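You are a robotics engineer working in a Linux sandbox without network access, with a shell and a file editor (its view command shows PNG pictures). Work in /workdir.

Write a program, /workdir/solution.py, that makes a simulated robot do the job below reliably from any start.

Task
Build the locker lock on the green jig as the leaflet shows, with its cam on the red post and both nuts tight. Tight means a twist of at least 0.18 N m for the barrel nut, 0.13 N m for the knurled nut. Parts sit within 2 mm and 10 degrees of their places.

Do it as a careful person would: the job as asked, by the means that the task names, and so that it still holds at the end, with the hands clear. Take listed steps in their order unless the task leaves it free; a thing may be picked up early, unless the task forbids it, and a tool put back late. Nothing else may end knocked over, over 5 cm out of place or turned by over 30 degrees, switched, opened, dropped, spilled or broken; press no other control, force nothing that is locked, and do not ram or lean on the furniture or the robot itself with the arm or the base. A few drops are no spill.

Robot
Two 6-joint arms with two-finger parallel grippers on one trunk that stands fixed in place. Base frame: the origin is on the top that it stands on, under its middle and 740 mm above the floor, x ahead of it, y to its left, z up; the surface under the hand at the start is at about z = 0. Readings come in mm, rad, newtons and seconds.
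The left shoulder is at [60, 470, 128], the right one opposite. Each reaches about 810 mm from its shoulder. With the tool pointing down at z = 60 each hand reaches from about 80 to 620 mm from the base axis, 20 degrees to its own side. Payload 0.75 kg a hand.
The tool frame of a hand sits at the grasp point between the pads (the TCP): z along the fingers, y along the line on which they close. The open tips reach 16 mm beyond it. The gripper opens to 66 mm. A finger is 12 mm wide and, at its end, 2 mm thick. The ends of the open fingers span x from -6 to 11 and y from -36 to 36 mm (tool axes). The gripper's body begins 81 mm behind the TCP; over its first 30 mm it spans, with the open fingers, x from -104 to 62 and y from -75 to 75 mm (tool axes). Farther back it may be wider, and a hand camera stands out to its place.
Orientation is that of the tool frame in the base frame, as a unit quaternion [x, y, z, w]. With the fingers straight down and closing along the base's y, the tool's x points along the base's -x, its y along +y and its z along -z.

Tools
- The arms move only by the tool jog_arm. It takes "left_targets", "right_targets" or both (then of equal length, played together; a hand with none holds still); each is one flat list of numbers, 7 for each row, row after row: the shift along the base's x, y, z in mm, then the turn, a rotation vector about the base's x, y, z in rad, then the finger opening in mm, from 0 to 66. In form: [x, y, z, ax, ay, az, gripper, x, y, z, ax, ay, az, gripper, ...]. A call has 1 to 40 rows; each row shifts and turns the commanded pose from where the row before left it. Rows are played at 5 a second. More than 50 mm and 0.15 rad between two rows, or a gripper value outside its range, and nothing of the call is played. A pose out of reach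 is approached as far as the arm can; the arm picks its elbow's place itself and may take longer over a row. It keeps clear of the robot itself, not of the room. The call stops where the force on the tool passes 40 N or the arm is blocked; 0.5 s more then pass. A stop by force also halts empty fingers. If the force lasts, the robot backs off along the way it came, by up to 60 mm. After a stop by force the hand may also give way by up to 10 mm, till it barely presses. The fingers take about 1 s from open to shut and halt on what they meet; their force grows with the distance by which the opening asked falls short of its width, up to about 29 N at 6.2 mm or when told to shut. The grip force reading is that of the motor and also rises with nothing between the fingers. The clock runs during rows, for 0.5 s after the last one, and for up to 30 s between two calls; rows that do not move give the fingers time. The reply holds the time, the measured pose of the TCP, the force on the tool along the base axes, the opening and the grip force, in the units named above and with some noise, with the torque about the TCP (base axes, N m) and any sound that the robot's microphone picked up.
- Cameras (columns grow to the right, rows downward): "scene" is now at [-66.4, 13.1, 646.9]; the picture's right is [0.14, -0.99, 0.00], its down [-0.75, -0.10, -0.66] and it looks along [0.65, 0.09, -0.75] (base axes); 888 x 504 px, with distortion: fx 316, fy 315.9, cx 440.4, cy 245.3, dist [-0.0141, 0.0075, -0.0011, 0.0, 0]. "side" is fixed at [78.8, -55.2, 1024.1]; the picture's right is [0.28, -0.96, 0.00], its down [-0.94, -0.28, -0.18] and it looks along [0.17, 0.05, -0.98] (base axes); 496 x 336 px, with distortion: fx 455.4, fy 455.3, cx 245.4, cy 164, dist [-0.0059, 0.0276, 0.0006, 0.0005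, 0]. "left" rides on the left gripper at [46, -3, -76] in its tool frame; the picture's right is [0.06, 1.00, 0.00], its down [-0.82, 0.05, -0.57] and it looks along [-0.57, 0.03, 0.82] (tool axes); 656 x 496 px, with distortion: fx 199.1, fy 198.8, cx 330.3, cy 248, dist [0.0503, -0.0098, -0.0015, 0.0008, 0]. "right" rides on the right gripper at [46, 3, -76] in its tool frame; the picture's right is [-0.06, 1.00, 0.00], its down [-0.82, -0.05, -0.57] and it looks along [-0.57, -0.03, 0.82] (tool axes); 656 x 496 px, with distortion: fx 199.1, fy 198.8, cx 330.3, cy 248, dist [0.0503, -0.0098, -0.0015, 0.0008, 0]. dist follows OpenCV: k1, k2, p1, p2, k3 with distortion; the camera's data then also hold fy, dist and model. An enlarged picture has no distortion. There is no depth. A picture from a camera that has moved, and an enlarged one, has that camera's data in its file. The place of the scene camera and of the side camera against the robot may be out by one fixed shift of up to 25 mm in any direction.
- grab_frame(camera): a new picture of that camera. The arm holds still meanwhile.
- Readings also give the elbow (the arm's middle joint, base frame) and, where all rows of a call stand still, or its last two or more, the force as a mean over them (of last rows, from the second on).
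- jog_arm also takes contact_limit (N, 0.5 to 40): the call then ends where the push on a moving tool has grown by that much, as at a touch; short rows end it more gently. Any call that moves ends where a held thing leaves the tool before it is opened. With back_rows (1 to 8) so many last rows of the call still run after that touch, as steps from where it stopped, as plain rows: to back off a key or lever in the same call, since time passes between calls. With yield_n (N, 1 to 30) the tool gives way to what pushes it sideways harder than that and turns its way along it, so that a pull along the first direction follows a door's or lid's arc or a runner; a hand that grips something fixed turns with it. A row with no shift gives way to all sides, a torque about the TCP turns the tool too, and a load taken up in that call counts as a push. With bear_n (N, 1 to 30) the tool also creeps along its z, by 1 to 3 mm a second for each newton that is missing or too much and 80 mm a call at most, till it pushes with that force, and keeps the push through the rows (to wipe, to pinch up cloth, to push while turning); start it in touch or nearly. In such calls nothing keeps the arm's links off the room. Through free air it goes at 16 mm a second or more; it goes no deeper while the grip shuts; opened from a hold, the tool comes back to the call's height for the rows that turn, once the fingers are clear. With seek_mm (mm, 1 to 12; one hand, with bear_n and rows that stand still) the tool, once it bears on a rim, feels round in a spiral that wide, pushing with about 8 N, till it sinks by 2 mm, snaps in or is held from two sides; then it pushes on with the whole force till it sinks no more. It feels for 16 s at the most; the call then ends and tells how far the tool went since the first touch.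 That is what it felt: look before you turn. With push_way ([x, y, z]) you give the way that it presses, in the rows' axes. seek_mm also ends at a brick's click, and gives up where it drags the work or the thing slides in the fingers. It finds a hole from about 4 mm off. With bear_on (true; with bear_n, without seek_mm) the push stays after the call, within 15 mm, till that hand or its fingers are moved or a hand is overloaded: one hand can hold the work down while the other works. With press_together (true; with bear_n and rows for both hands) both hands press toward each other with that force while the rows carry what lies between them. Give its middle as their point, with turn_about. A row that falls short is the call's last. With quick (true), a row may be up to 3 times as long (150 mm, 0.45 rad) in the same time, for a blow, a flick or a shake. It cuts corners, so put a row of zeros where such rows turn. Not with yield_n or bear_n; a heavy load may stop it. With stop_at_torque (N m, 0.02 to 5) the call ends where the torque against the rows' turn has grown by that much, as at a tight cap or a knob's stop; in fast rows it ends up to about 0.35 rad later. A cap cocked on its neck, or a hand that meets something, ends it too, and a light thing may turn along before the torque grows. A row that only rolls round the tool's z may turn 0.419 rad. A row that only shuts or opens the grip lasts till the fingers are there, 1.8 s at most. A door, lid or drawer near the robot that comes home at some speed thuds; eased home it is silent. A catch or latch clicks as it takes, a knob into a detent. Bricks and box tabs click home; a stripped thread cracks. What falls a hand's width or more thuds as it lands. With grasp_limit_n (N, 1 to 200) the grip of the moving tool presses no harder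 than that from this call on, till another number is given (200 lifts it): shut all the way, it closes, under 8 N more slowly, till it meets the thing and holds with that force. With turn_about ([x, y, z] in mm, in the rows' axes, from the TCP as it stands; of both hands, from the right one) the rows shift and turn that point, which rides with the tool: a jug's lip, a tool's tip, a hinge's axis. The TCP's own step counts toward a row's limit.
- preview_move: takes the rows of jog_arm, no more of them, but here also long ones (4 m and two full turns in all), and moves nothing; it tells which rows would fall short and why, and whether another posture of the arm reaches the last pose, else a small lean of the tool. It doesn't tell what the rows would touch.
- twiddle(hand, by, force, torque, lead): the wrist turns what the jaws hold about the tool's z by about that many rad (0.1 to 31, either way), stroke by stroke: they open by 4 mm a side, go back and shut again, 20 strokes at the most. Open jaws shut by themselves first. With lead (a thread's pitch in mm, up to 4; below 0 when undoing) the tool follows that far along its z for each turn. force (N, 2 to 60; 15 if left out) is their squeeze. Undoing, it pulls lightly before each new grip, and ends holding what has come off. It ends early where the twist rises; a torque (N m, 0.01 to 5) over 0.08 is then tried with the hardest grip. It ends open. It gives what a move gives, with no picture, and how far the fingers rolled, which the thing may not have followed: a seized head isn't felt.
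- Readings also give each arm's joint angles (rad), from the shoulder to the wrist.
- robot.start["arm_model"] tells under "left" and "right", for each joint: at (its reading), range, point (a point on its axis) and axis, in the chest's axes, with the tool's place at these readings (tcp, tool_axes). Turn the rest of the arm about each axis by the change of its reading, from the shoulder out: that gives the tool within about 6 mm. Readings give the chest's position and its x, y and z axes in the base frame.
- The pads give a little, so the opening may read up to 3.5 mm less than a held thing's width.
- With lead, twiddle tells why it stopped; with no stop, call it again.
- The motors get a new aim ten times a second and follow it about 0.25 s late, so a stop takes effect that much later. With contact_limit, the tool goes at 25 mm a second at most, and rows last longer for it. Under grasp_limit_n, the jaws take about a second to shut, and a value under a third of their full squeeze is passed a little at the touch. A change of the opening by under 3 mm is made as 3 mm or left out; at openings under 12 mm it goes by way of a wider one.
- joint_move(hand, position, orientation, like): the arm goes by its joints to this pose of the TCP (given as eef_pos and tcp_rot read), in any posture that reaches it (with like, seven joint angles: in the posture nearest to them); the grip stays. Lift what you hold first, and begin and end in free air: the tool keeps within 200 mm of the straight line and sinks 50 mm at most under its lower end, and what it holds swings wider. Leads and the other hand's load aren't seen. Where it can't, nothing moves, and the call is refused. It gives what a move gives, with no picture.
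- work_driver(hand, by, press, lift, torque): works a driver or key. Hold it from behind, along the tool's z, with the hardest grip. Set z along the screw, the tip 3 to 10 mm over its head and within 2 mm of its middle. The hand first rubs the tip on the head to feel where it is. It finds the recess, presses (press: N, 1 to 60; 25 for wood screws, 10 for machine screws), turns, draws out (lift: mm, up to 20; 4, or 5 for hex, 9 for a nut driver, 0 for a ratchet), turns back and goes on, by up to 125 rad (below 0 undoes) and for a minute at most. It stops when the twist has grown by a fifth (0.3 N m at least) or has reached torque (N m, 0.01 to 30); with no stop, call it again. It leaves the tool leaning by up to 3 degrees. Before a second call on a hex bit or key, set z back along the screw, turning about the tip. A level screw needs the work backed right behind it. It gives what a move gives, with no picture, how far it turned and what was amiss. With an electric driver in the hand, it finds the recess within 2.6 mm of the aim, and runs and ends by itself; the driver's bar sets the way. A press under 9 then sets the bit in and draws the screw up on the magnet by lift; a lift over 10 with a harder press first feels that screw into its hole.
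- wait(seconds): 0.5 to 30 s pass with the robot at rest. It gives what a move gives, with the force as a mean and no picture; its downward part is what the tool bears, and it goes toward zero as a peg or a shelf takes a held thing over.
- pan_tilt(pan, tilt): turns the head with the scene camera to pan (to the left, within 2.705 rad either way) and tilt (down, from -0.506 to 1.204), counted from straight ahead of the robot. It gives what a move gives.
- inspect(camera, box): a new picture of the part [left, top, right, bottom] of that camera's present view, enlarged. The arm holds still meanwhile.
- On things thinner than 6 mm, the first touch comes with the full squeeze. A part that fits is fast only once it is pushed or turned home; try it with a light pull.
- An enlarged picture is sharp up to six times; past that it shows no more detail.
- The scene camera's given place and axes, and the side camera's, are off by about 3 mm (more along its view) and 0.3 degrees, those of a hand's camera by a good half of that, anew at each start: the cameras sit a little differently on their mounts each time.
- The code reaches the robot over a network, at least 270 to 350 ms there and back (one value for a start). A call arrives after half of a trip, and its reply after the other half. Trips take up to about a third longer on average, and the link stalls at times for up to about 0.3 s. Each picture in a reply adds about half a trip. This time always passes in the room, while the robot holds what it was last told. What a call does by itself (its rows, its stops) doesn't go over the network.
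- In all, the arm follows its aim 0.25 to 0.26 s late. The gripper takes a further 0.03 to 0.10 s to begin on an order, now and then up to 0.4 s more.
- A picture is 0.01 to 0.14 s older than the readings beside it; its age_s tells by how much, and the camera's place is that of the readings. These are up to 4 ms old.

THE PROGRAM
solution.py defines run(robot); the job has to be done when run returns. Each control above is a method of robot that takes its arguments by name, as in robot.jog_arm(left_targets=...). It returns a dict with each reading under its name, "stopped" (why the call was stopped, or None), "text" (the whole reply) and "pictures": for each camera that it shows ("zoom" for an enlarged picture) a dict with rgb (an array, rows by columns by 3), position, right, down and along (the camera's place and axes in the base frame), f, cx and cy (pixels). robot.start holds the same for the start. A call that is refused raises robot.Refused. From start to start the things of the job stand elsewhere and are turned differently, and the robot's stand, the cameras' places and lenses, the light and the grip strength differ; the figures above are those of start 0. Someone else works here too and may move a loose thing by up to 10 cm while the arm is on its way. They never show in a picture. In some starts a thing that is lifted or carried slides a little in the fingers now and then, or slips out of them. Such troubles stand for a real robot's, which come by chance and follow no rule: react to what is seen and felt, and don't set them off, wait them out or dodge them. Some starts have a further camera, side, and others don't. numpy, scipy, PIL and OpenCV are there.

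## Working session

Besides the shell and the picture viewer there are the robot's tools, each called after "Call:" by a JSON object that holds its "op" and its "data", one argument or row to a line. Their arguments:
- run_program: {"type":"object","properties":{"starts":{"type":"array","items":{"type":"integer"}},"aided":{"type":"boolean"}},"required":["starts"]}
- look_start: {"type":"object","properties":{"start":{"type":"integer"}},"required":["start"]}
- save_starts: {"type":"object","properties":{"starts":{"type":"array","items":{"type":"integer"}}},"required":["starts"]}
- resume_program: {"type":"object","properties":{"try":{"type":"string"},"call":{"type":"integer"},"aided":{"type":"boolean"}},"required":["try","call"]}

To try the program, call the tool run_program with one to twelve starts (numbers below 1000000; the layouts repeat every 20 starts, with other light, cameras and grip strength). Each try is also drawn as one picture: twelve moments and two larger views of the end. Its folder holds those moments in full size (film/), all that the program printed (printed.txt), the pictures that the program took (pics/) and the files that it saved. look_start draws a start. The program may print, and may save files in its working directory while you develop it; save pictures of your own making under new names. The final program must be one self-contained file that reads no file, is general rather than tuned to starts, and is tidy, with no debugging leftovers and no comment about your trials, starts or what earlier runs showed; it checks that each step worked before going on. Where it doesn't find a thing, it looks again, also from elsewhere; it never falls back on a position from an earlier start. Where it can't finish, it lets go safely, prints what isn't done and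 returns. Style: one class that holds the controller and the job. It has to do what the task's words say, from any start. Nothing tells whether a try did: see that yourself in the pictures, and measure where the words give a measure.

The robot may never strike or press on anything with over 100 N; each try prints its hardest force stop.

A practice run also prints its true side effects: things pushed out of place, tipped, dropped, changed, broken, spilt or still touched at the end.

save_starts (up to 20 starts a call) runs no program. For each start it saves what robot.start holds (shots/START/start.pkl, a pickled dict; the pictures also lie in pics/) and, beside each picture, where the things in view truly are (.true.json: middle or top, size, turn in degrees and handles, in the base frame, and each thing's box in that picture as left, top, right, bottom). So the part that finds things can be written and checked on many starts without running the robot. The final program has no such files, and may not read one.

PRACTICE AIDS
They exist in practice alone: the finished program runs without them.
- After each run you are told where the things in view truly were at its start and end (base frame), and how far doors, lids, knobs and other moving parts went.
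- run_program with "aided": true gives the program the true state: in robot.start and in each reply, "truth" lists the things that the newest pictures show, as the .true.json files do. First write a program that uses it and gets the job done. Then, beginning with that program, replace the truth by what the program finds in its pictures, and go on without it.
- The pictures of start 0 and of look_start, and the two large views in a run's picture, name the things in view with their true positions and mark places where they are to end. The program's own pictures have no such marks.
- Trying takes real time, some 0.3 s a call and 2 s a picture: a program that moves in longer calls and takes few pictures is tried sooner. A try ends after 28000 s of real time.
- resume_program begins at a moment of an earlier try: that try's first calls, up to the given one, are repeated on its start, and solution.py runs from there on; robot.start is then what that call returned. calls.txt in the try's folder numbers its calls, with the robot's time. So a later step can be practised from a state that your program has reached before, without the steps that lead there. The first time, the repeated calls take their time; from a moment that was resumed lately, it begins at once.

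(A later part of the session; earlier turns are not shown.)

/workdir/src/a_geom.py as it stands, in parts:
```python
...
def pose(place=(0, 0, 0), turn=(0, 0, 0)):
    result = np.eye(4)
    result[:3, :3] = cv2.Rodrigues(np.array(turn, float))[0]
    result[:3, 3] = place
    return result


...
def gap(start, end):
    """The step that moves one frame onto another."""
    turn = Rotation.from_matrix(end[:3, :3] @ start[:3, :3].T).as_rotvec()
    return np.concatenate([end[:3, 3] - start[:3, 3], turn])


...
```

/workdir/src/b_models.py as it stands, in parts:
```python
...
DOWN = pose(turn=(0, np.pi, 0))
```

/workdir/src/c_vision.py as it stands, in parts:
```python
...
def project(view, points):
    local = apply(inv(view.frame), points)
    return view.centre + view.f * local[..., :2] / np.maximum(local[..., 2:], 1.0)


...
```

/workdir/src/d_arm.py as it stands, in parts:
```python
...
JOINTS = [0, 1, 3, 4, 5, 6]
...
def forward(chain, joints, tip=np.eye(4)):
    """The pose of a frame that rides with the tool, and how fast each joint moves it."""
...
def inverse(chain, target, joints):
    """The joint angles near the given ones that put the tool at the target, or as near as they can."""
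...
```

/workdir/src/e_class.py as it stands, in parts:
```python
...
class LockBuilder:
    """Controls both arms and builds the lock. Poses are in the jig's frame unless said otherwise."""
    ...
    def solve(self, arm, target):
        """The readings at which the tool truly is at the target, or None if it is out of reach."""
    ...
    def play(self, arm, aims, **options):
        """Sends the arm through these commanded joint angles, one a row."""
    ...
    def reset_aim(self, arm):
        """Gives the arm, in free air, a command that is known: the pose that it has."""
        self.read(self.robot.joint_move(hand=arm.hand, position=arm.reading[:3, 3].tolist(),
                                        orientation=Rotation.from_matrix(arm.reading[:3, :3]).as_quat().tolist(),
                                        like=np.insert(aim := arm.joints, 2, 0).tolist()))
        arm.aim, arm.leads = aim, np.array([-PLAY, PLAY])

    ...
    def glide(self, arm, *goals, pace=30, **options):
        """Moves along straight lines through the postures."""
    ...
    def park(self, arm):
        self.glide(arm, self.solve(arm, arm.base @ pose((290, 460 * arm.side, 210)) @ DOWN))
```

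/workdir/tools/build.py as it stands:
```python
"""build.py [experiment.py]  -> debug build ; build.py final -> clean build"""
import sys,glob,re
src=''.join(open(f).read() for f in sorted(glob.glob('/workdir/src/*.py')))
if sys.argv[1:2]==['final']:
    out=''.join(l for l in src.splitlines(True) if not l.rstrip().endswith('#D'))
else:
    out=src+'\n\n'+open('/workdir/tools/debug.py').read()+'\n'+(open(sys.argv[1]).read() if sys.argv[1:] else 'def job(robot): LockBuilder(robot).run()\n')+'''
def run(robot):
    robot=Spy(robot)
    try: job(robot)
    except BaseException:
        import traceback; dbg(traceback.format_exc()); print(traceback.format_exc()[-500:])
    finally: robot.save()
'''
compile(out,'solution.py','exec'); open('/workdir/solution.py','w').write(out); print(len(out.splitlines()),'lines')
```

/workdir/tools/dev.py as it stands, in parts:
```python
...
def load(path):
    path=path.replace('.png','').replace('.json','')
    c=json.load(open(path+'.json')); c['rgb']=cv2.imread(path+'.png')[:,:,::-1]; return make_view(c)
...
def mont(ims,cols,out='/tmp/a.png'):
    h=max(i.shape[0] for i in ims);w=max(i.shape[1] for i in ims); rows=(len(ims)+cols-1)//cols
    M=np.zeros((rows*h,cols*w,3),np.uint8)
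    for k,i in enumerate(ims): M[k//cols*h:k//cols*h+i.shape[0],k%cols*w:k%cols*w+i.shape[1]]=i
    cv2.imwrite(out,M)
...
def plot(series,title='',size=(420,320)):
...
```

```bash
cd /workdir; cat $(ls -d runs/* | tail -1)/debug.txt | tr -s ' '
```

```text
[1] [ 0.4 6.66 1.54 -1.84 1.73 -0. ] 0.90
[2] glide 16 [-1.5 -0.2 -3.3 0.05 0.69 0. ] [ -3. -17. -7. -5. -7. -6. 2. 14. 4. 5. 7. 5.]
[3] [-0.37 1.96 0.25 0.86 -1.28 -0. ] 6.40
[4] glide 14 [-0. -0.3 -3.4 0.11 0.42 0.08] [ -1. -17. -7. -5. -5. -3. 3. 14. 4. 5. 8. 6.]
[8] jig [221.71 -17.87 12.71] yaw -0.4 lean [-0. -0.] 0.73
[9] glide 19 [-1.59 -3.04 -8.9 -1.1 0.6 -0.29] [ -1. -19. -9. -5. -4. -4. 3. 10. 3. 5. 9. 4.]
[11] sight right [-3.31 12.44 -2.19] yaw 1.3 lean [-2.6 0.3] 0.74
[12] glide 5 [-1.65 -1.96 -7.74 -1.31 0.59 -0.01] [ -2. -21. -11. -5. -5. -5. 3. 4. 2. 5. 7. 4.]
[14] sight right [-0.64 -0.2 -0.84] yaw 0.1 lean [0.1 0.1] 0.78
[15] glide 6 [ 0.45 -1.68 -11.52 -1.15 0.33 0.34] [ -2. -27. -11. -5. -3. -4. 3. 2. 0. 5. 8. 6.]
[17] sight right [-0.43 -0.84 -1.13] yaw 0.1 lean [-0.1 0. ] 0.74
[18] glide 12 [ 0.11 -1.56 -7.45 -0.99 0.39 -0. ] [ -1. -33. -12. -5. -3. -4. 4. -0. 0. 5. 8. 6.]
[20] sight right [-0.8 -0.35 -0.21] yaw 0.0 lean [-0.3 -0. ] 0.72
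[21] glide 11 [-0.02 -0.54 -3.14 -0.87 -0.13 0.3 ] [ -1. -37. -9. -3. -4. -3. 3. -1. 1. 6. 5. 6.]
[23] sight right [-0.47 0.05 -0.32] yaw -0.0 lean [-0. 0.1] 0.77
[23] calibrated right [-0. -5.36 0.64 40.97 19.22 -8. ] [-0.11 -1.27 0.04 -0.03 0.11 0. ] [-204.59 9.7 0. ] yaw -0.8 lean [0. 0.]
[24] glide 22 [-1.15 -1.09 -3.37 -0.46 0.6 -0.18] [ -1. -39. -10. -3. -4. -3. 3. -2. 1. 4. 4. 6.]
[25] glide 4 [ 0.63 -0.8 -1.98 0.13 -0.12 -0.05] [ -1. -39. -11. -3. -2. -3. 3. -1. -2. 4. 5. 6.]
[25] target
[26] steer [ 1.7 -4.1 0. 0. -1.9 0. ] [-1.1 3.3 1.6 4.5 -0.4 0. ] [-0.46 -0.39 -2.05 0.29 0.09 -0.09]
[27] steer [-0.7 -4.2 0. 0. -1.6 0. ] [-0.5 2.3 -0.5 0.3 -0.7 -0. ] [ 0.24 0.11 -0.96 0.55 0.02 -0.16]
[28] steer [ 0. -2. 0. 0. 1.3 0. ] [-0.3 0.8 -0.2 3.9 1.6 0. ] [-0.47 -0.17 -0.33 0.53 0.25 -0.24]
[29] steer [-0.8 0. 0. 0. -1.5 0. ] [-0.5 -0.8 1.6 -0.1 -8.4 -2. ] [ 0.67 1.12 -0.36 1.03 0.08 -0.2 ]
[30] steer [0.6 0. 0. 0. 6.4 0. ] [-0.8 -0.3 1.9 4.9 1.7 0. ] [-0.78 -0.64 -0.8 0.59 0.51 -0.29]
[31] steer [-1.1 -1.6 0. 0. -3.9 0. ] [-0.3 -3. 3.4 0.3 -3.5 -0. ] [ 0.04 -0.15 0.47 1.06 0.36 -0.38]
[32] steer [ 0. 11.6 -17.9 0. 22. 0. ] [-0.2 1.6 5.5 -0.1 1.1 0. ] [-0.42 -1.81 -2.34 -0.24 0.79 -0.38]
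[33] steer [ 0. -4.9 0. 0. -8.2 0. ] [ 0.7 0.1 0.2 0.3 1.2 -0. ] [-0.29 -0.23 -0.08 0.39 0.6 -0.34]
[34] steer [-0.4 0. 0. 0. -1.6 0. ] [-0.4 -1. 0.3 3.7 0.2 0. ] [-0.49 0.08 0.34 0.57 0.75 -0.45]
[35] steer [ 5.4 0. 0. -16.3 0. 0. ] [-1. 0. 1.3 2.8 -0.6 -0. ] [-0.18 -0.29 -0.06 0.3 0.06 0.01]
[35] target
[36] steer [-0.6 6.1 0. 0. 0. 13.6] [-0.3 -4.5 5.7 -0.3 -7.2 -3.6] [0.28 0.12 0.54 0.28 0.05 0.19]
[37] steer [0.5 1.1 0. 0. 0. 0. ] [ 1.1 1.2 -0.1 -0.2 -0.3 0. ] [-0.42 0.32 -0.55 0.18 0.07 0.28]
[38] steer [-1. -1.1 0. 0. 1.1 0. ] [-1.5 0.5 1.3 3.2 -1.3 -3. ] [ 0.07 -0.15 -0.63 0.2 0.25 0.26]
[39] steer [ 0. -1.3 0. 0. 0. 0. ] [-0.1 0.8 0.2 -0. 0.4 0. ] [ 0.07 -0.25 -0.43 0.2 0.25 0.26]
[40] steer [ 0. 0. 0. 0. -1.1 0. ] [-0.5 -0.6 3.5 1.8 -5.2 0. ] [ 0.09 0.05 -1.13 0.42 0.28 0.2 ]
[41] steer [ 0. -2.3 0. 0. 0. 0. ] [ 0.5 1.5 0.3 3.2 1.7 -0. ] [-0.82 -0.03 -0.8 0.42 0.46 0.17]
[42] steer [-1.6 -1.7 0. 0. -1. 0. ] [ 1.1 1.2 -0.7 -0.2 2.7 -2. ] [-0.63 -0.23 -0.4 0.38 0.47 0.26]
[43] steer [-1.1 0. 0. 0. -2.1 0. ] [ 0.2 -0.7 0.2 0.4 -4.4 0. ] [ 0.1 0.86 -0.12 0.77 0.36 0.21]
[44] steer [0. 0. 0. 0. 4.3 0. ] [-0.2 0.3 1.5 -0.1 2.2 -0. ] [-0.34 -0.82 -0.69 0.32 0.51 0.2 ]
[45] steer [ 0. -1.4 0. 0. -4.1 0. ] [-0.1 -2.3 0.2 1.2 -1.3 0. ] [-0.11 0.36 1.08 0.83 0.4 0.17]
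[45] target
[46] steer [ -3.2 22.8 -24. 0. 12.4 53.1] [ 2. -1.4 10. 0.3 -3.6 2.9] [-1.61 -1.66 -2.24 -0.05 0.71 -0.06]
[47] steer [-2. -4.6 0. 0. -9.2 0. ] [-1.8 -0.1 2.5 2.1 -3. -2. ] [ 0.43 -0.27 -0.67 0.77 0.56 -0.21]
[48] steer [ 1. -1.4 0. 0. 0. 0. ] [-0.1 -3. 1.2 0.4 0.8 0. ] [-0.17 -0.38 1.12 0.9 0.53 -0.16]
[49] steer [ 0. 2.3 0. 0. -2.6 0. ] [ 0.3 2.6 2.7 0.1 -0.7 -0. ] [-0.46 -0.66 -2.06 0.67 0.62 -0.14]
[50] steer [ -0.5 5.9 -17.1 0. 19. 0. ] [ 0.2 3.6 -1.1 1.9 4.8 -0. ] [-0.72 -0.64 -1.39 -0.11 1. -0.18]
[51] steer [ 5.5 -3. 0. -16.4 -3.6 0. ] [ 2.7 1.5 0.2 -4.9 1.5 4. ] [-0.49 -0.27 -0.76 -0.3 -0.18 0.4 ]
[52] steer [-0.8 -1.6 0. 0. -1.7 0. ] [ 0.8 0.9 -0.3 0. 1.7 0. ] [-0.49 -0.17 -0.37 -0.25 -0.2 0.4 ]
[53] steer [-0.8 0. 0. 0. -1.6 0. ] [-0.2 -0.3 2.5 1.4 -5. -2. ] [-0.07 0.33 -0.97 0. -0.2 0.43]
[54] steer [ 0. -2. 0. 0. 2. 0.] [-0.3 -2.1 2.6 3.9 -0.6 -0. ] [-0.89 -0.25 0.25 0.08 0. 0.35]
[55] steer [-1.6 0. 0. 0. -2.6 0. ] [ 0.4 -0.9 1.2 -0.1 -4.6 -0. ] [ 0.04 0.64 0.33 0.45 -0.13 0.29]
[55] target
[56] steer [ 7.6 -9.2 27. 0. -9.7 -24.6] [-0.7 -0.1 6.3 -0. 1. -3.4] [-0.26 -2.09 -1.74 -0.39 0.14 0.15]
[57] steer [ 0.8 -3.6 0. 0. -9.4 0. ] [ 0.3 -0. 0. 0.1 0.8 -0. ] [-0.22 -0.11 0.02 0.28 -0.07 0.22]
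[58] steer [0. 0. 0. 0. 0. 0.] [ 0. -1.2 0.9 0. 2.2 0. ] [-0.43 -0.71 0.32 0.18 -0.03 0.22]
[59] glide 21 [-1.23 0.11 2.32 0.46 -0.04 0.11] [ 0. -40. -17. -2. 6. 1. 4. -2. -7. 2. 10. 8.]
[60] glide 20 [-0.54 3.47 -9.8 1.4 0.61 0.12] [ -3. -18. -9. -5. -7. -6. 3. 9. 3. 5. 7. 5.]
[62] sight left [-4.36 10.81 -3.89] yaw 0.9 lean [-0.1 -0.7] 0.66
[63] glide 6 [-0.35 2.54 -8.57 1.23 0.31 -0.45] [ -3. -20. -11. -4. -8. -4. 3. 3. 2. 7. 5. 6.]
[65] sight left [-1.01 0.71 -0.78] yaw 0.0 lean [ 0.1 -0.2] 0.72
[66] glide 6 [ 0.32 0.46 -14.04 1.43 0.11 0.13] [ -3. -26. -11. -2. -7. -4. 3. 1. 3. 8. 5. 4.]
[68] sight left [ 0.5 -0.3 -0.36] yaw -0.0 lean [-0.2 0.1] 0.65
[69] glide 12 [-1.11 1.88 -9.96 1.09 0.61 0.14] [ -3. -32. -13. -3. -7. -5. 3. -1. 2. 6. 6. 3.]
[71] sight left [ 2.1 -0.76 0.15] yaw 0.0 lean [-0.1 -0. ] 0.70
[72] glide 11 [-0.12 0.9 -6.19 0.82 0.3 0.08] [ -3. -38. -13. -3. -7. -5. 3. -2. 2. 6. 4. 3.]
[74] sight left [-0.13 -0.04 -0.12] yaw 0.0 lean [-0.1 -0.1] 0.71
[74] calibrated left [ 0. -2.91 1.63 8.89 -8.64 -10.84] [ 0.85 -1.03 -2.46 -0.05 -0.11 0. ] [-214.83 11.2 0. ] yaw 0.0 lean [0. 0.]
[75] glide 22 [-0.52 0.93 -4.54 0.47 0.34 0.02] [ -3. -40. -15. -3. -7. -5. 3. -3. 2. 6. 5. 4.]
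[76] glide 4 [ 0. 0.31 -2.93 0.2 -0.16 0.34] [ -3. -40. -15. -2. -5. -5. 3. -5. -0. 6. 6. 2.]
[76] target
[77] steer [ 0. -5.8 0. 0. 0. 0. ] [-0.2 2.5 2.3 -0.1 -3.5 -0. ] [ 0.2 0.11 -1.92 -0.05 -0.25 0.35]
[78] steer [ 0.4 -3.8 0. 0. 0. 0. ] [ 2. 3. -0. -0.6 -0.6 2. ] [-0.8 -0.38 -1.52 -0.11 -0.3 0.32]
[79] steer [-1.7 -3. 0. 0. 1.3 0. ] [ 1.9 2.2 -0. 0.1 -0.9 1. ] [-0.9 -0.38 -1.12 -0.14 -0.31 0.37]
[80] steer [-1.9 -2.2 0. 0. 0. -8.4] [ 0.3 1.3 0.9 0.2 -1.8 7.4] [-0.1 -0.28 -0.92 -0.24 -0.33 0.41]
[81] steer [ 0. -1.8 0. 0. 1.6 0. ] [-0.4 -0.8 0.7 2.6 1.1 -0. ] [-0.6 0.22 0.18 -0.24 -0.17 0.46]
[82] steer [-1. 0. 0. 0. -2. -9.1] [-1.3 -0.8 1.4 0.9 -9.2 -1.9] [ 0.91 -1.28 0.2 -0.83 -0.31 -0.03]
[83] steer [0.9 0. 0. 0. 7.5 0. ] [ 1.5 -1.1 2.9 -1.6 -1.2 2. ] [-0.6 0.32 -0.12 -0.36 -0.25 -0.07]
[84] steer [-0.9 0. 0. 0. -2.4 0. ] [-0.6 0.8 -1. 0.2 0.3 -0. ] [ 0.31 -0.08 -0.21 -0.49 -0.29 0.02]
[85] steer [0.5 0. 0. 0. 0. 0. ] [ 0.6 -0.7 0.6 0.4 -1.1 4. ] [-0.3 -0.38 -0.01 -0.57 -0.28 0.18]
[86] steer [-0.8 0. 0. 0. 1.4 0. ] [ 0.8 0.5 -0.9 -0. -0.3 1. ] [-0.3 -0.38 -0.01 -0.53 -0.27 0.24]
[86] target
[87] steer [ 0. 5.9 0. 0. -3.7 -18.4] [ 0.1 2.2 1.4 1. -0.7 1.4] [-0.45 0.22 -1.51 -0.27 -0.13 0.07]
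[88] steer [-0.7 -3. 0. 0. -1. 0. ] [-0.2 2.5 0.2 -0.3 -2.6 2. ] [ 0.25 -0.28 -1.31 -0.48 -0.21 0.24]
[89] steer [ 0. -2.6 0. 0. 2.3 0. ] [0.1 0.7 0.2 2. 0.7 0. ] [-0.35 0.12 -0.41 -0.44 -0.08 0.26]
[90] steer [-0.6 0. 0. 0. -1.1 0. ] [-0.3 -0.4 3.2 -1.6 -1.6 1. ] [ 0.25 0.62 -1.11 -0.41 -0.16 0.34]
[91] steer [ 0.9 -2.2 0. 0. -2. 0. ] [-0.7 0.9 0.6 0.1 0.2 0. ] [ 0.25 0.32 -0.6 -0.55 -0.21 0.33]
[92] steer [ 0.7 -1.2 0. 0. 0. 0. ] [-0.7 -2.1 1.3 -0. -0.5 -0. ] [ 0.25 0.42 0.7 -0.69 -0.25 0.34]
[93] steer [ 0.7 11.2 -17.1 0. 18.6 0. ] [ 0.3 -3.5 7.9 -0.4 -2.1 0. ] [-0.55 1.42 -0.53 0.14 -0.01 0.27]
[94] steer [ 0. -1.1 0. 0. -7.4 0. ] [ 0.2 1.4 -0.6 0.1 4.6 -0. ] [-0.45 0.72 -0.52 -0.03 -0.06 0.26]
[95] steer [-0.4 -1. 0. 0. -3.9 0. ] [ 0.2 0.4 -1. -0.1 4.1 0. ] [-0.25 0.52 0.08 -0.1 -0.09 0.27]
[96] steer [ 0. 0. 0. 0. -2.9 0. ] [-0.3 -0.9 -0.5 -0.1 -0.2 0. ] [ 0.15 -0.18 0.69 -0.34 -0.17 0.29]
[96] target
[97] steer [ -6.1 7.3 0. 0. 9.9 -64.4] [-1. -0.4 -0.1 -0. 0.1 1.4] [0.46 0.14 0.26 0.57 0.12 0.13]
[98] steer [1. 0. 0. 0. 0. 0.] [-1.6 1.8 -0.3 0.5 3.8 -1. ] [ 0.46 0.94 -0.55 0.84 0.25 0.12]
[99] steer [ 1.5 -1.1 0. 0. -3.5 0. ] [ 0.9 0.3 0.4 -0.7 0.2 1. ] [-0.34 0.04 -0.24 0.65 0.14 0.04]
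[100] steer [-0.6 0. 0. 0. 0. 0. ] [-0.1 0.2 -0.4 0.5 -3.6 -1. ] [ 0.16 -0.66 -0.23 0.43 0.1 0.03]
[101] steer [0. 0. 0. 0. 3.4 0. ] [-0.1 -0.3 0.2 -0. -3.1 0. ] [ 0.16 -0.56 -0.13 0.45 0.1 0.03]
[102] steer [0. 0. 0. 0. 2.9 0. ] [ 0.1 -0.2 0.7 0. -3.1 -0. ] [ 0.06 -0.46 -0.24 0.46 0.11 0.03]
[103] steer [0. 0. 0. 0. 2.3 0. ] [ 0.1 -0.7 -0. -1. 5. 0. ] [-0.24 0.94 0.15 0.84 0.18 0.01]
[104] steer [ 0. 0. 0. 0. -4.8 0. ] [-0.2 0. -0.4 0.9 4.5 -0. ] [-0.24 0.74 0.25 0.78 0.21 0.03]
[105] steer [ 0. 0. 0. 0. -3.9 0. ] [ 0.2 -0.3 0.8 2.1 -8.3 0. ] [-0.04 -1.56 0.18 0.1 0.11 0.05]
[106] steer [-1. 0. 0. 0. 7.4 0. ] [ 0.7 0. 0. -0.1 -1.4 0. ] [-0.24 -0.36 0.17 0.43 0.21 0.06]
[106] target
[107] steer [10.9 6.3 0. 0. -7.1 47.1] [-2.5 -0.9 0.3 3.8 -3.8 -5.1] [ 0.69 -0.52 0.39 0.08 0.32 -0.1 ]
[108] steer [1. 0. 0. 0. 3.5 0. ] [ 1.5 0.9 -0.7 1.2 6.5 1. ] [-1.32 0.79 0.17 0.61 0.56 -0.17]
[109] steer [-2. 0. 0. 0. -5.7 0. ] [-1.4 -0. -0.3 1.5 5.5 -0. ] [0.09 1.08 0.27 0.55 0.63 0.04]
[110] steer [ 0.8 0. 0. 0. -5. 0. ] [-0.5 -0.4 -0.3 0.1 3.8 0. ] [-0.01 0.68 0.58 0.44 0.6 0.02]
[111] steer [ 0.4 1.1 0. 0. -3.6 0. ] [ 3.9 2.3 -0.8 -1.5 -5.8 4. ] [-1.21 -1.71 -0.91 0.1 0.4 -0.01]
[112] steer [-3.3 -1.8 0. 0. 6.9 0. ] [-0.9 1.1 0.2 3.5 -2.4 0. ] [-0.1 -0.42 -0.61 0.25 0.66 0.27]
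[113] steer [-0.5 -1.2 0. 0. 2.2 0. ] [ 0.2 0.2 0. -0.1 -1.6 -0. ] [-0.01 -0.32 -0.11 0.23 0.65 0.29]
[114] steer [0. 0. 0. 0. 1.5 0. ] [ 0.2 -0.5 -0.2 0.1 -1.5 0. ] [-0.11 -0.42 0.19 0.2 0.64 0.27]
[115] steer [-0.5 0. 0. 0. 1.8 0. ] [ 0.6 -0.2 0.3 0. -1.5 0. ] [-0.21 -0.32 0.19 0.22 0.65 0.27]
[116] steer [-0.6 0. 0. 0. 1.2 0. ] [ 0.4 0.1 0.2 -0.1 -1.1 0. ] [-0.11 -0.22 0.09 0.24 0.65 0.28]
[117] glide 3 [ 0.23 1.04 1.37 0.01 -0.06 0.29] [ -3. -44. -19. -1. -0. -8. 1. -3. -2. 6. 10. 2.]
[118] glide 26 [-1.14 -0.09 1.1 -0.26 0.27 0.46] [ 0. -40. -14. -2. 3. -1. 4. -1. -6. 4. 9. 7.]
[119] glide 2 [-1.79 -0.97 2.54 -0.56 0.12 -0.1 ] [ -4. -41. -19. -2. 1. -8. 1. -2. -2. 4. 10. 2.]
[122] glide 14 [ 0.21 0.33 0.52 -0.07 -0.01 -0.08] [ -4. -41. -19. -2. 1. -7. 1. -1. -2. 4. 10. 2.]
[124] calls 124 real 207 in robot 204
```

```bash
cd /workdir; cat runs/007_start0/printed.txt | cut -c1-250; python - <<'E'
import pickle,numpy as np
log=pickle.load(open('/workdir/runs/009_start16/log.pkl','rb'))
c=0
L=[]
for n,a,r,t in log[1:]:
    rows=len(a.get('left_targets',a.get('right_targets',[])))//7
    L.append(f"{n[:4]}{rows}:{t:.1f}/{r.get('clock',c)-c:.1f}"); c=r.get('clock',c)
print(' '.join(L[:70]))
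E
```

```text
left [280. 260. 200.] [-1.1  0.1  0.2] [ 0.2  0.3 -0.1] [9.8, -9.6, 4.4] None 1.3
right [220. -60. 100.] [-0.1 -0.7  8.2] [ 0.3 -0.1 -0.1] [1.4, 1.0, 5.6] None 1.4
zero 0.75 1.06
   -0.3 -0.5 -0.6 -0.7 -0.9 -0.9 -1.0 -1.1 -1.2 -1.1 -1.1 -1.1 -1.2 -1.2
   -0.2 -0.2 -0.1 0.2 0.3 0.4 0.1 0.2 0.3 0.3 0.4 0.4 0.5 0.6
   7.6 7.3 7.1 6.8 6.6 6.4 6.2 6.0 5.8 5.5 5.4 5.2 5.1 5.0
   0.9 0.5 0.2 0.3 -1.0 -1.1 -1.8 -2.2 -1.9 -2.1 -2.8 -1.9 -1.6 -1.8
   4.8 4.1 4.3 4.4 4.2 3.2 3.0 3.0 2.9 3.4 2.3 1.7 2.4 1.8
tiny 0.62 1.04
   -1.2 -1.2 -1.2 -1.2 -1.2 -1.3 -1.3 -1.3 -1.3 -1.3 -1.3 -1.1 -1.2 -1.2
   0.6 0.7 0.7 0.7 0.7 0.7 0.7 0.7 0.7 0.7 0.7 0.7 0.8 0.8
   4.9 4.8 4.7 4.6 4.5 4.5 4.4 4.3 4.2 4.1 4.0 3.9 3.8 3.7
   -2.1 -2.1 -1.6 -2.1 -1.6 -2.1 -1.9 -2.0 -2.0 -3.2 -1.8 -1.2 -2.9 -2.3
   2.4 2.4 2.2 1.8 1.2 2.3 2.0 0.5 2.0 1.4 1.4 1.2 1.5 1.2
0.3 0.6 1.05
   -1.3 -1.3 -1.4 -1.5 -1.5 -1.6 -1.7 -1.8 -1.9 -2.0 -2.0 -2.1 -2.1 -2.1
   0.8 0.8 0.6 0.6 0.6 0.5 0.4 0.7 0.7 0.6 0.6 0.6 0.6 0.6
   3.7 3.5 3.0 2.9 2.8 2.7 2.6 2.5 2.4 2.3 2.2 2.1 2.0 2.0
   2.5 4.2 3.3 1.8 0.1 3.8 3.0 2.3 3.0 2.3 1.5 2.5 1.5 0.9
   1.0 3.4 2.7 1.0 0.8 2.9 2.0 2.9 2.6 2.0 1.3 1.4 1.0 0.9
wait 0.63 1.33
   -2.4 -2.4 -2.5 -2.5 -2.5 -2.5 -2.5 -2.5
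   0.4 0.4 0.4 0.4 0.4 0.4 0.4 0.4
   2.0 1.9 1.8 1.8 1.7 1.7 1.6 1.6
   1.4 0.9 0.1 0.5 1.1 0.7 -0.7 1.1
   0.8 1.3 0.8 1.2 1.3 0.8 1.2 0.3
updown 1.03 1.65
   -3.7 -1.8 -3.7 -1.4 -3.2 -1.6 -3.2 -2.0 -3.0 -1.3 -4.0 -1.7 -3.8 -1.8
   0.3 0.4 0.4 0.2 0.2 0.2 -0.1 0.3 -0.1 0.3 -0.0 0.2 0.2 0.2
   11.8 4.1 11.9 4.6 12.5 5.0 12.4 3.7 13.3 5.3 12.0 4.8 12.7 4.0
   -4.2 5.9 -4.6 5.2 -5.6 5.7 -6.7 6.1 -5.9 4.4 -5.1 4.1 -4.6 5.6
   -6.6 3.9 -6.6 4.4 -6.6 3.9 -6.4 4.0 -5.7 4.6 -6.9 6.3 -6.6 4.4
down1 0.54 1.05
   -2.2 -1.9 -2.3 -2.1 -2.0 -2.3 -1.9 -2.0 -1.6 -1.9 -2.6 -2.5 -2.3 -1.8 -1.7 -1.3 -1.4 -1.1 -2.0 -1.7
   0.3 0.2 0.5 0.5 0.5 0.4 0.3 0.1 0.2 0.3 0.2 0.1 -0.1 0.3 0.1 0.1 0.2 0.1 0.2 0.2
   3.0 1.9 1.2 0.9 -0.7 -1.3 -1.8 -3.6 -5.5 -6.8 -9.2 -9.6 -10.8 -12.6 -14.1 -15.3 -16.3 -18.3 -20.0 -21.2
   4.8 4.6 4.9 2.1 3.2 2.4 1.8 1.8 2.4 1.3 2.4 1.5 1.5 1.6 1.6 0.7 2.1 2.5 2.3 2.1
   5.1 4.9 5.4 4.6 6.3 5.9 6.2 6.6 5.9 5.5 5.9 5.9 5.5 6.2 5.7 6.4 6.7 5.5 5.8 5.3
bear 0.56 1.05
   -1.4 -1.5 -1.7 -1.4 -1.7 -1.7
   0.4 0.4 0.1 0.1 0.1 0.1
   -22.6 -23.0 -23.5 -24.9 -25.2 -26.6
   3.0 1.3 1.8 1.7 1.3 1.9
   5.4 5.7 5.4 6.2 4.7 5.8
ight joints allow a turn about the tool's z of: [1.745, -4.189]
chest position: [0.0, 0.1, 128.1]
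chest axes: [[1.0, 0.0, 0.0], [0.0, 1.0, 0.0], [0.0, 0.0, 1.0]]
head pan, tilt: [0.14, 0.852]
join0:1.2/0.9 jog_18:4.1/4.5 join0:1.4/1.0 jog_16:4.3/4.1 pan_0:1.8/1.4 grab0:1.2/0.0 insp0:1.2/0.0 insp0:1.1/0.0 jog_21:5.6/6.7 jog_2:1.9/1.2 insp0:1.3/0.0 jog_7:2.6/2.8 jog_2:1.5/1.3 insp0:1.6/0.0 jog_8:2.0/3.1 jog_2:1.0/1.3 insp0:1.4/0.0 jog_14:3.9/4.3 jog_2:2.2/1.3 insp0:1.5/0.0 jog_13:4.0/4.1 jog_2:2.0/1.2 insp0:1.3/0.0 jog_24:6.6/6.6 jog_6:2.3/2.1 jog_2:1.1/1.2 jog_2:1.0/1.2 jog_2:1.0/1.3 jog_2:1.8/1.3 jog_2:1.2/1.1 jog_2:1.0/1.3 jog_2:1.3/1.2 jog_2:1.0/1.3 jog_2:1.4/1.2 jog_2:1.0/1.2 jog_2:1.0/1.3 jog_2:1.1/1.4 jog_2:1.4/1.2 jog_2:1.0/1.3 jog_2:1.1/1.3 jog_2:1.0/1.2 jog_2:1.1/1.3 jog_2:0.7/1.2 jog_2:0.7/1.3 jog_2:1.1/1.2 jog_2:1.6/1.3 jog_2:1.2/1.3 jog_2:1.1/1.2 jog_2:1.1/1.2 jog_2:1.1/1.2 jog_2:1.1/1.2 jog_2:0.7/1.3 jog_2:1.1/1.3 jog_2:1.1/1.2 jog_2:1.1/1.2 jog_2:1.6/1.2 jog_2:1.0/1.3 jog_2:0.7/1.2 jog_23:3.5/5.4 jog_22:4.2/5.3 jog_2:1.3/1.2 insp0:0.9/0.0 jog_8:2.2/3.1 jog_2:1.0/1.2 insp0:1.3/0.0 jog_8:1.8/3.3 jog_2:0.7/1.2 insp0:0.9/0.0 jog_14:3.4/4.4 jog_2:1.6/1.2
```

```bash
cd /workdir; cat > exp/e2.py <<'E'
def job(robot):
    b=LockBuilder(robot); a=b.arms[1]
    b.park(b.arms[0]); b.reset_aim(a); b.glide(a,b.solve(a,pose((220,-30,130))@DOWN))
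    d=np.array([1,1,-1,1,1,1])/1000; out={}
    for name,way,f,n in (('one',1,lambda:[a.aim+d*way],20),('one+3',1,lambda:[a.aim+d*way]*4,20),('zero',1,lambda:[a.aim],8),('ten',-1,lambda:[a.aim+d*way*(i+1)/10 for i in range(10)],16),('big',-1,lambda:[a.aim+d*way*4],16),('small',1,lambda:[a.aim+d*way*.3],20)):
        if name!='zero': b.play(a,[a.aim+d*way*8*(i+1) for i in range(5)])
        L=[]
        for i in range(n):
            b.play(a,f()); r=robot.last
            L.append((a.aim,inverse(a.chain,a.reading,a.joints),np.array(r['right_joint angles'])[JOINTS],a.reading,r['right_force'],r['right_wrist_torque']))
        out[name]=L
    pickle.dump((a.chain,out),open('id.pkl','wb'))
E
python tools/build.py exp/e2.py
```

```text
805 lines
```

Call:
{"op": "run_program", "data": {
  "starts": [16],
  "aided": true
}}

```text
start 16: the program ran to its end; ended at 162 s after 108 calls; force stops 0; side effects: none; picture: runs/010_start16/film.png
truly, at the start (base frame, mm): locker plug middle [349.0, 94.0, 17.0], turned 71.0 degrees; threaded barrel middle [368.0, -171.0, 9.0], turned -136.0 degrees; door plate middle [126.0, 157.0, 21.0], turned -78.0 degrees; large washer middle [218.0, -140.0, 20.0], turned -86.0 degrees; drive washer middle [222.0, -195.0, 20.0], turned -86.0 degrees; locking cam middle [244.0, -249.0, 21.0], turned -86.0 degrees; barrel nut middle [151.0, -152.0, 4.0], turned 40.0 degrees; knurled nut middle [357.0, -246.0, 5.0], turned -51.0 degrees; leaflet middle [525.0, -75.0, 133.0], turned -88.0 degrees; washer board middle [248.0, -193.0, 10.0], turned -86.0 degrees; locker parts board middle [154.0, 163.0, 10.0], turned -78.0 degrees; sealed carton middle [570.0, 424.0, 98.0], turned -99.0 degrees
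truly, at the end (base frame, mm): locker plug middle [349.0, 94.0, 17.0], turned 71.0 degrees; threaded barrel middle [368.0, -171.0, 9.0], turned -136.0 degrees; door plate middle [126.0, 157.0, 21.0], turned -78.0 degrees; large washer middle [218.0, -140.0, 20.0], turned -86.0 degrees; drive washer middle [222.0, -195.0, 20.0], turned -86.0 degrees; locking cam middle [244.0, -249.0, 21.0], turned -86.0 degrees; barrel nut middle [151.0, -152.0, 4.0], turned 40.0 degrees; knurled nut middle [357.0, -246.0, 5.0], turned -51.0 degrees; washer board middle [248.0, -193.0, 10.0], turned -86.0 degrees; locker parts board middle [154.0, 163.0, 10.0], turned -78.0 degrees; leaflet middle [525.0, -75.0, 133.0], turned -88.0 degrees; sealed carton middle [570.0, 424.0, 98.0], turned -99.0 degrees; sealed carton middle [570.0, 430.0, 33.0], turned -94.0 degrees
```

```bash
cd /workdir/tools; cat > t6.py <<'E'
from dev import *
ch,out=pickle.load(open('../runs/010_start16/id.pkl','rb')); ims=[]
for name,L in out.items():
    A,Q,J=[np.array([l[k] for l in L])*1000 for k in range(3)]; n=np.arange(len(L))
    print(name,'lag',(A-Q).mean(0).round(1),'std',(A-Q).std(0).round(1),'J-Q',(J-Q).std(0).round(1),'F',np.std([l[4] for l in L],0),np.std([l[5] for l in L],0),'pos',np.std([gap(forward(ch,l[0])[0],l[3])[:3] for l in L],0))
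    ims+=[plot([(n,Q[:,j]-Q[0,j]),(n,J[:,j]-Q[0,j]),(n,A[:,j]-A[0,j])],f'{name} j{j}',(300,200)) for j in range(6)]
mont(ims,6)
E
python t6.py
```

```text
one lag [  3.1  -4.1 -14.2   5.2   4.5   2.9] std [1.  1.1 1.  2.  1.5 1.4] J-Q [0.7 0.7 1.1 0.9 0.8 0.9] F [1.38 3.33 1.37] [0.15 0.05 0.01] pos [0.39 0.25 0.29]
one+3 lag [  2.   -5.2 -14.8   4.6   6.5   3.5] std [1.2 1.3 1.7 2.6 2.7 3.5] J-Q [0.7 0.9 0.9 1.2 1.4 1. ] F [1.21 3.46 1.31] [0.16 0.05 0.04] pos [0.55 0.25 0.52]
zero lag [ -0.8  -7.  -15.3   6.2  10.2   2.2] std [0.2 0.9 0.7 0.5 0.8 0.9] J-Q [0.2 0.6 0.7 0.5 0.8 0.9] F [0.45 0.44 0.46] [0.04 0.02 0.02] pos [0.1  0.05 0.35]
ten lag [  1.1 -44.    9.1   3.3  -7.4  -3.3] std [ 1.4  2.1 10.6  4.6  6.5  2.1] J-Q [0.7 0.8 1.2 0.9 1.3 1.1] F [1.23 4.4  1.32] [0.13 0.03 0.03] pos [1.64 1.13 2.09]
big lag [  1.7 -70.1  28.6   9.1 -12.6  -4.8] std [1.5 1.8 2.8 2.4 2.7 2.9] J-Q [0.7 0.9 1.3 1.  1.1 1.6] F [1.43 3.45 1.38] [0.19 0.08 0.03] pos [0.48 0.28 0.39]
small lag [  2.4 -32.8  18.9  19.2  -8.1  -0.5] std [0.8 1.  1.2 1.8 2.  1. ] J-Q [0.6 0.8 1.1 0.3 0.9 1.4] F [1.41 3.08 1.44] [0.14 0.06 0.02] pos [0.49 0.27 0.21]
```

View /tmp/a.png

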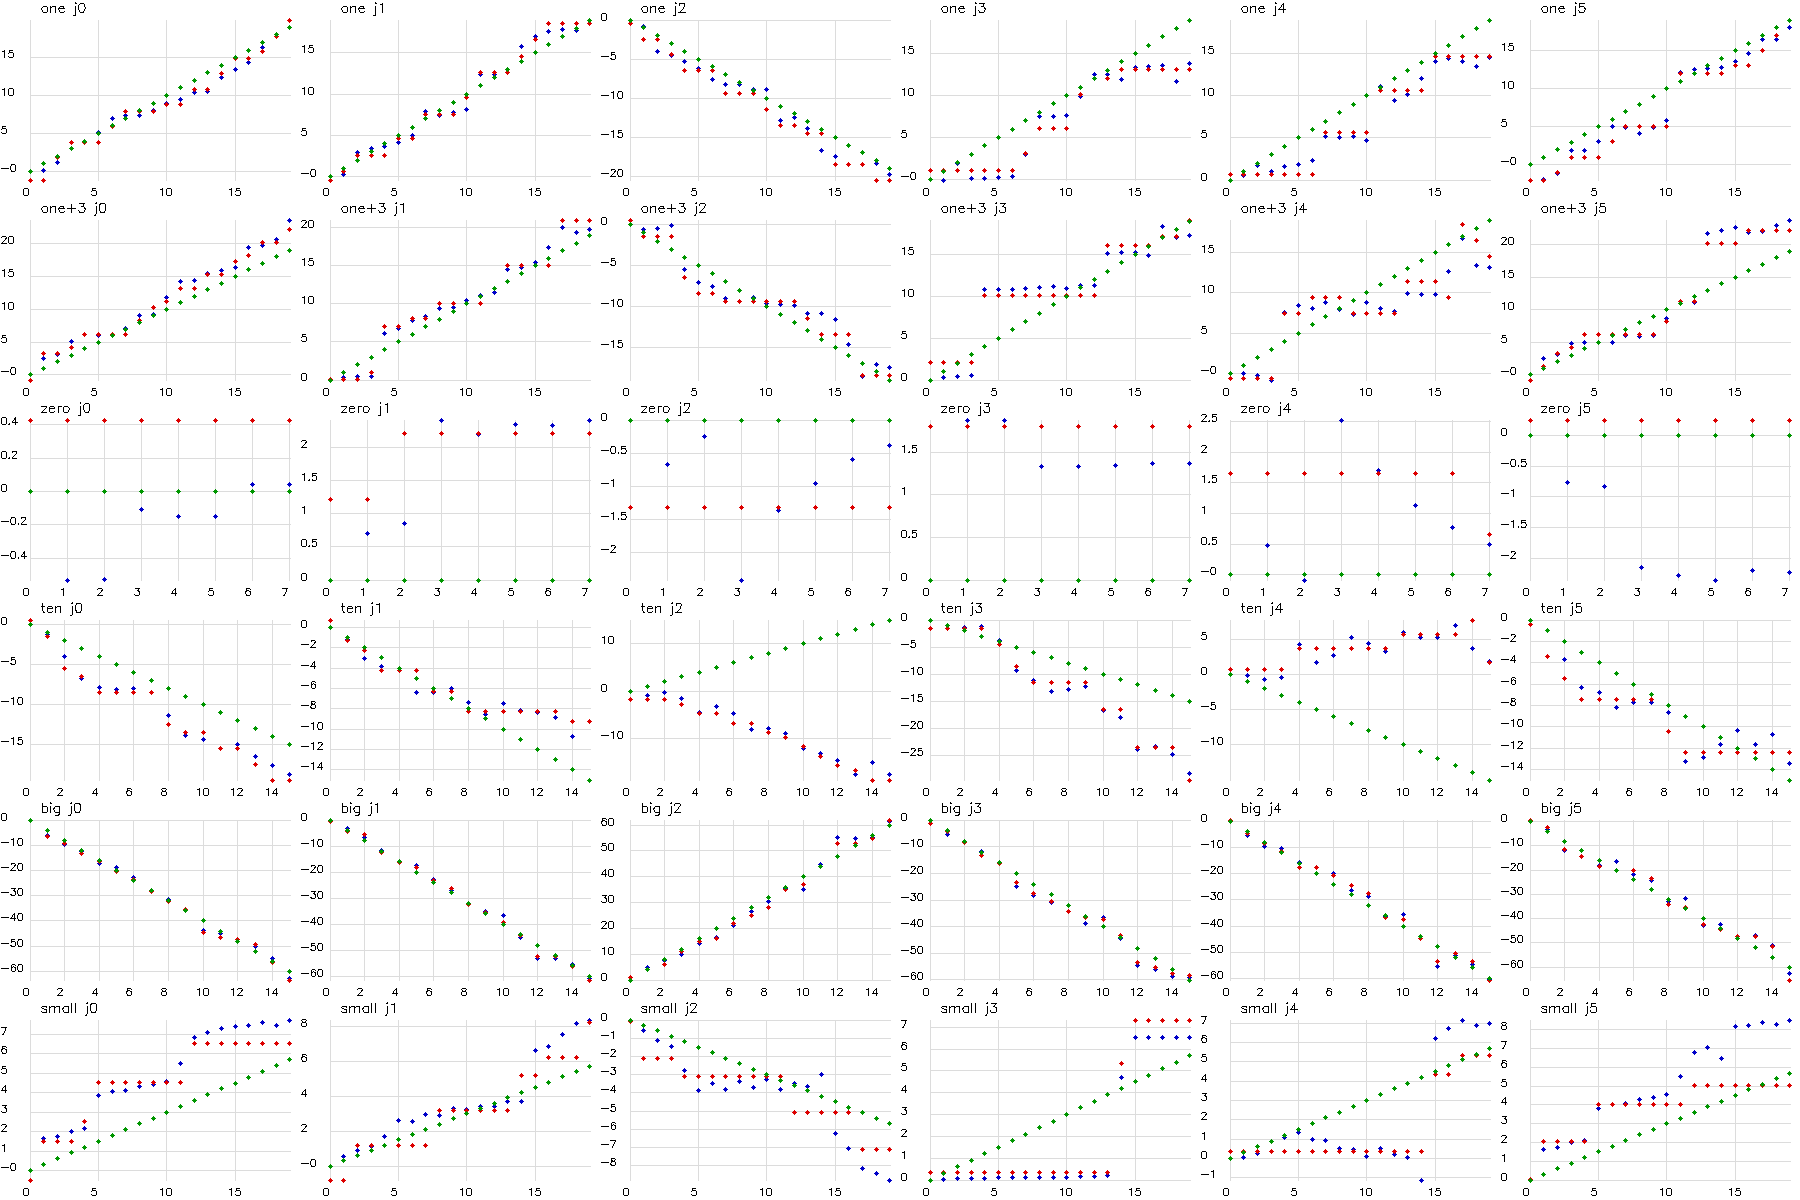

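```bash
cd /workdir/tools
cat > t7.py <<'E'
from dev import *
V=pickle.load(open('../runs/009_start16/views.pkl','rb')); ims=[]
for i,v in enumerate(V):
    im=(255*(np.clip(v.image,0,255)[:,:,::-1]/255)**.5).astype(np.uint8).copy(); im=cv2.resize(im,None,fx=1.4,fy=1.4); print(v.frame[:3,3])
    st=20 if i%2==0 else 10
    for a in range(-120,121,st):
        for z in range(-220,21,st):
            p=project(v,np.array([a,0,z] if i<2 else [0,a,z],float))*1.4; p=tuple(int(x) for x in np.clip(p,-50,2000))
            cv2.circle(im,p,2,(0,0,255),-1)
            if a==0 or z==(-80 if i%2==0 else 0): cv2.putText(im,str(a or z),p,0,.4,(0,255,255))
    ims.append(im)
mont(ims,2)
E
python t7.py
```

```text
[  -0.44 -324.99  -19.99]
[  -0.44 -324.99  -19.99]
[-325.26   -1.28  -25.55]
[-325.26   -1.28  -25.55]
```

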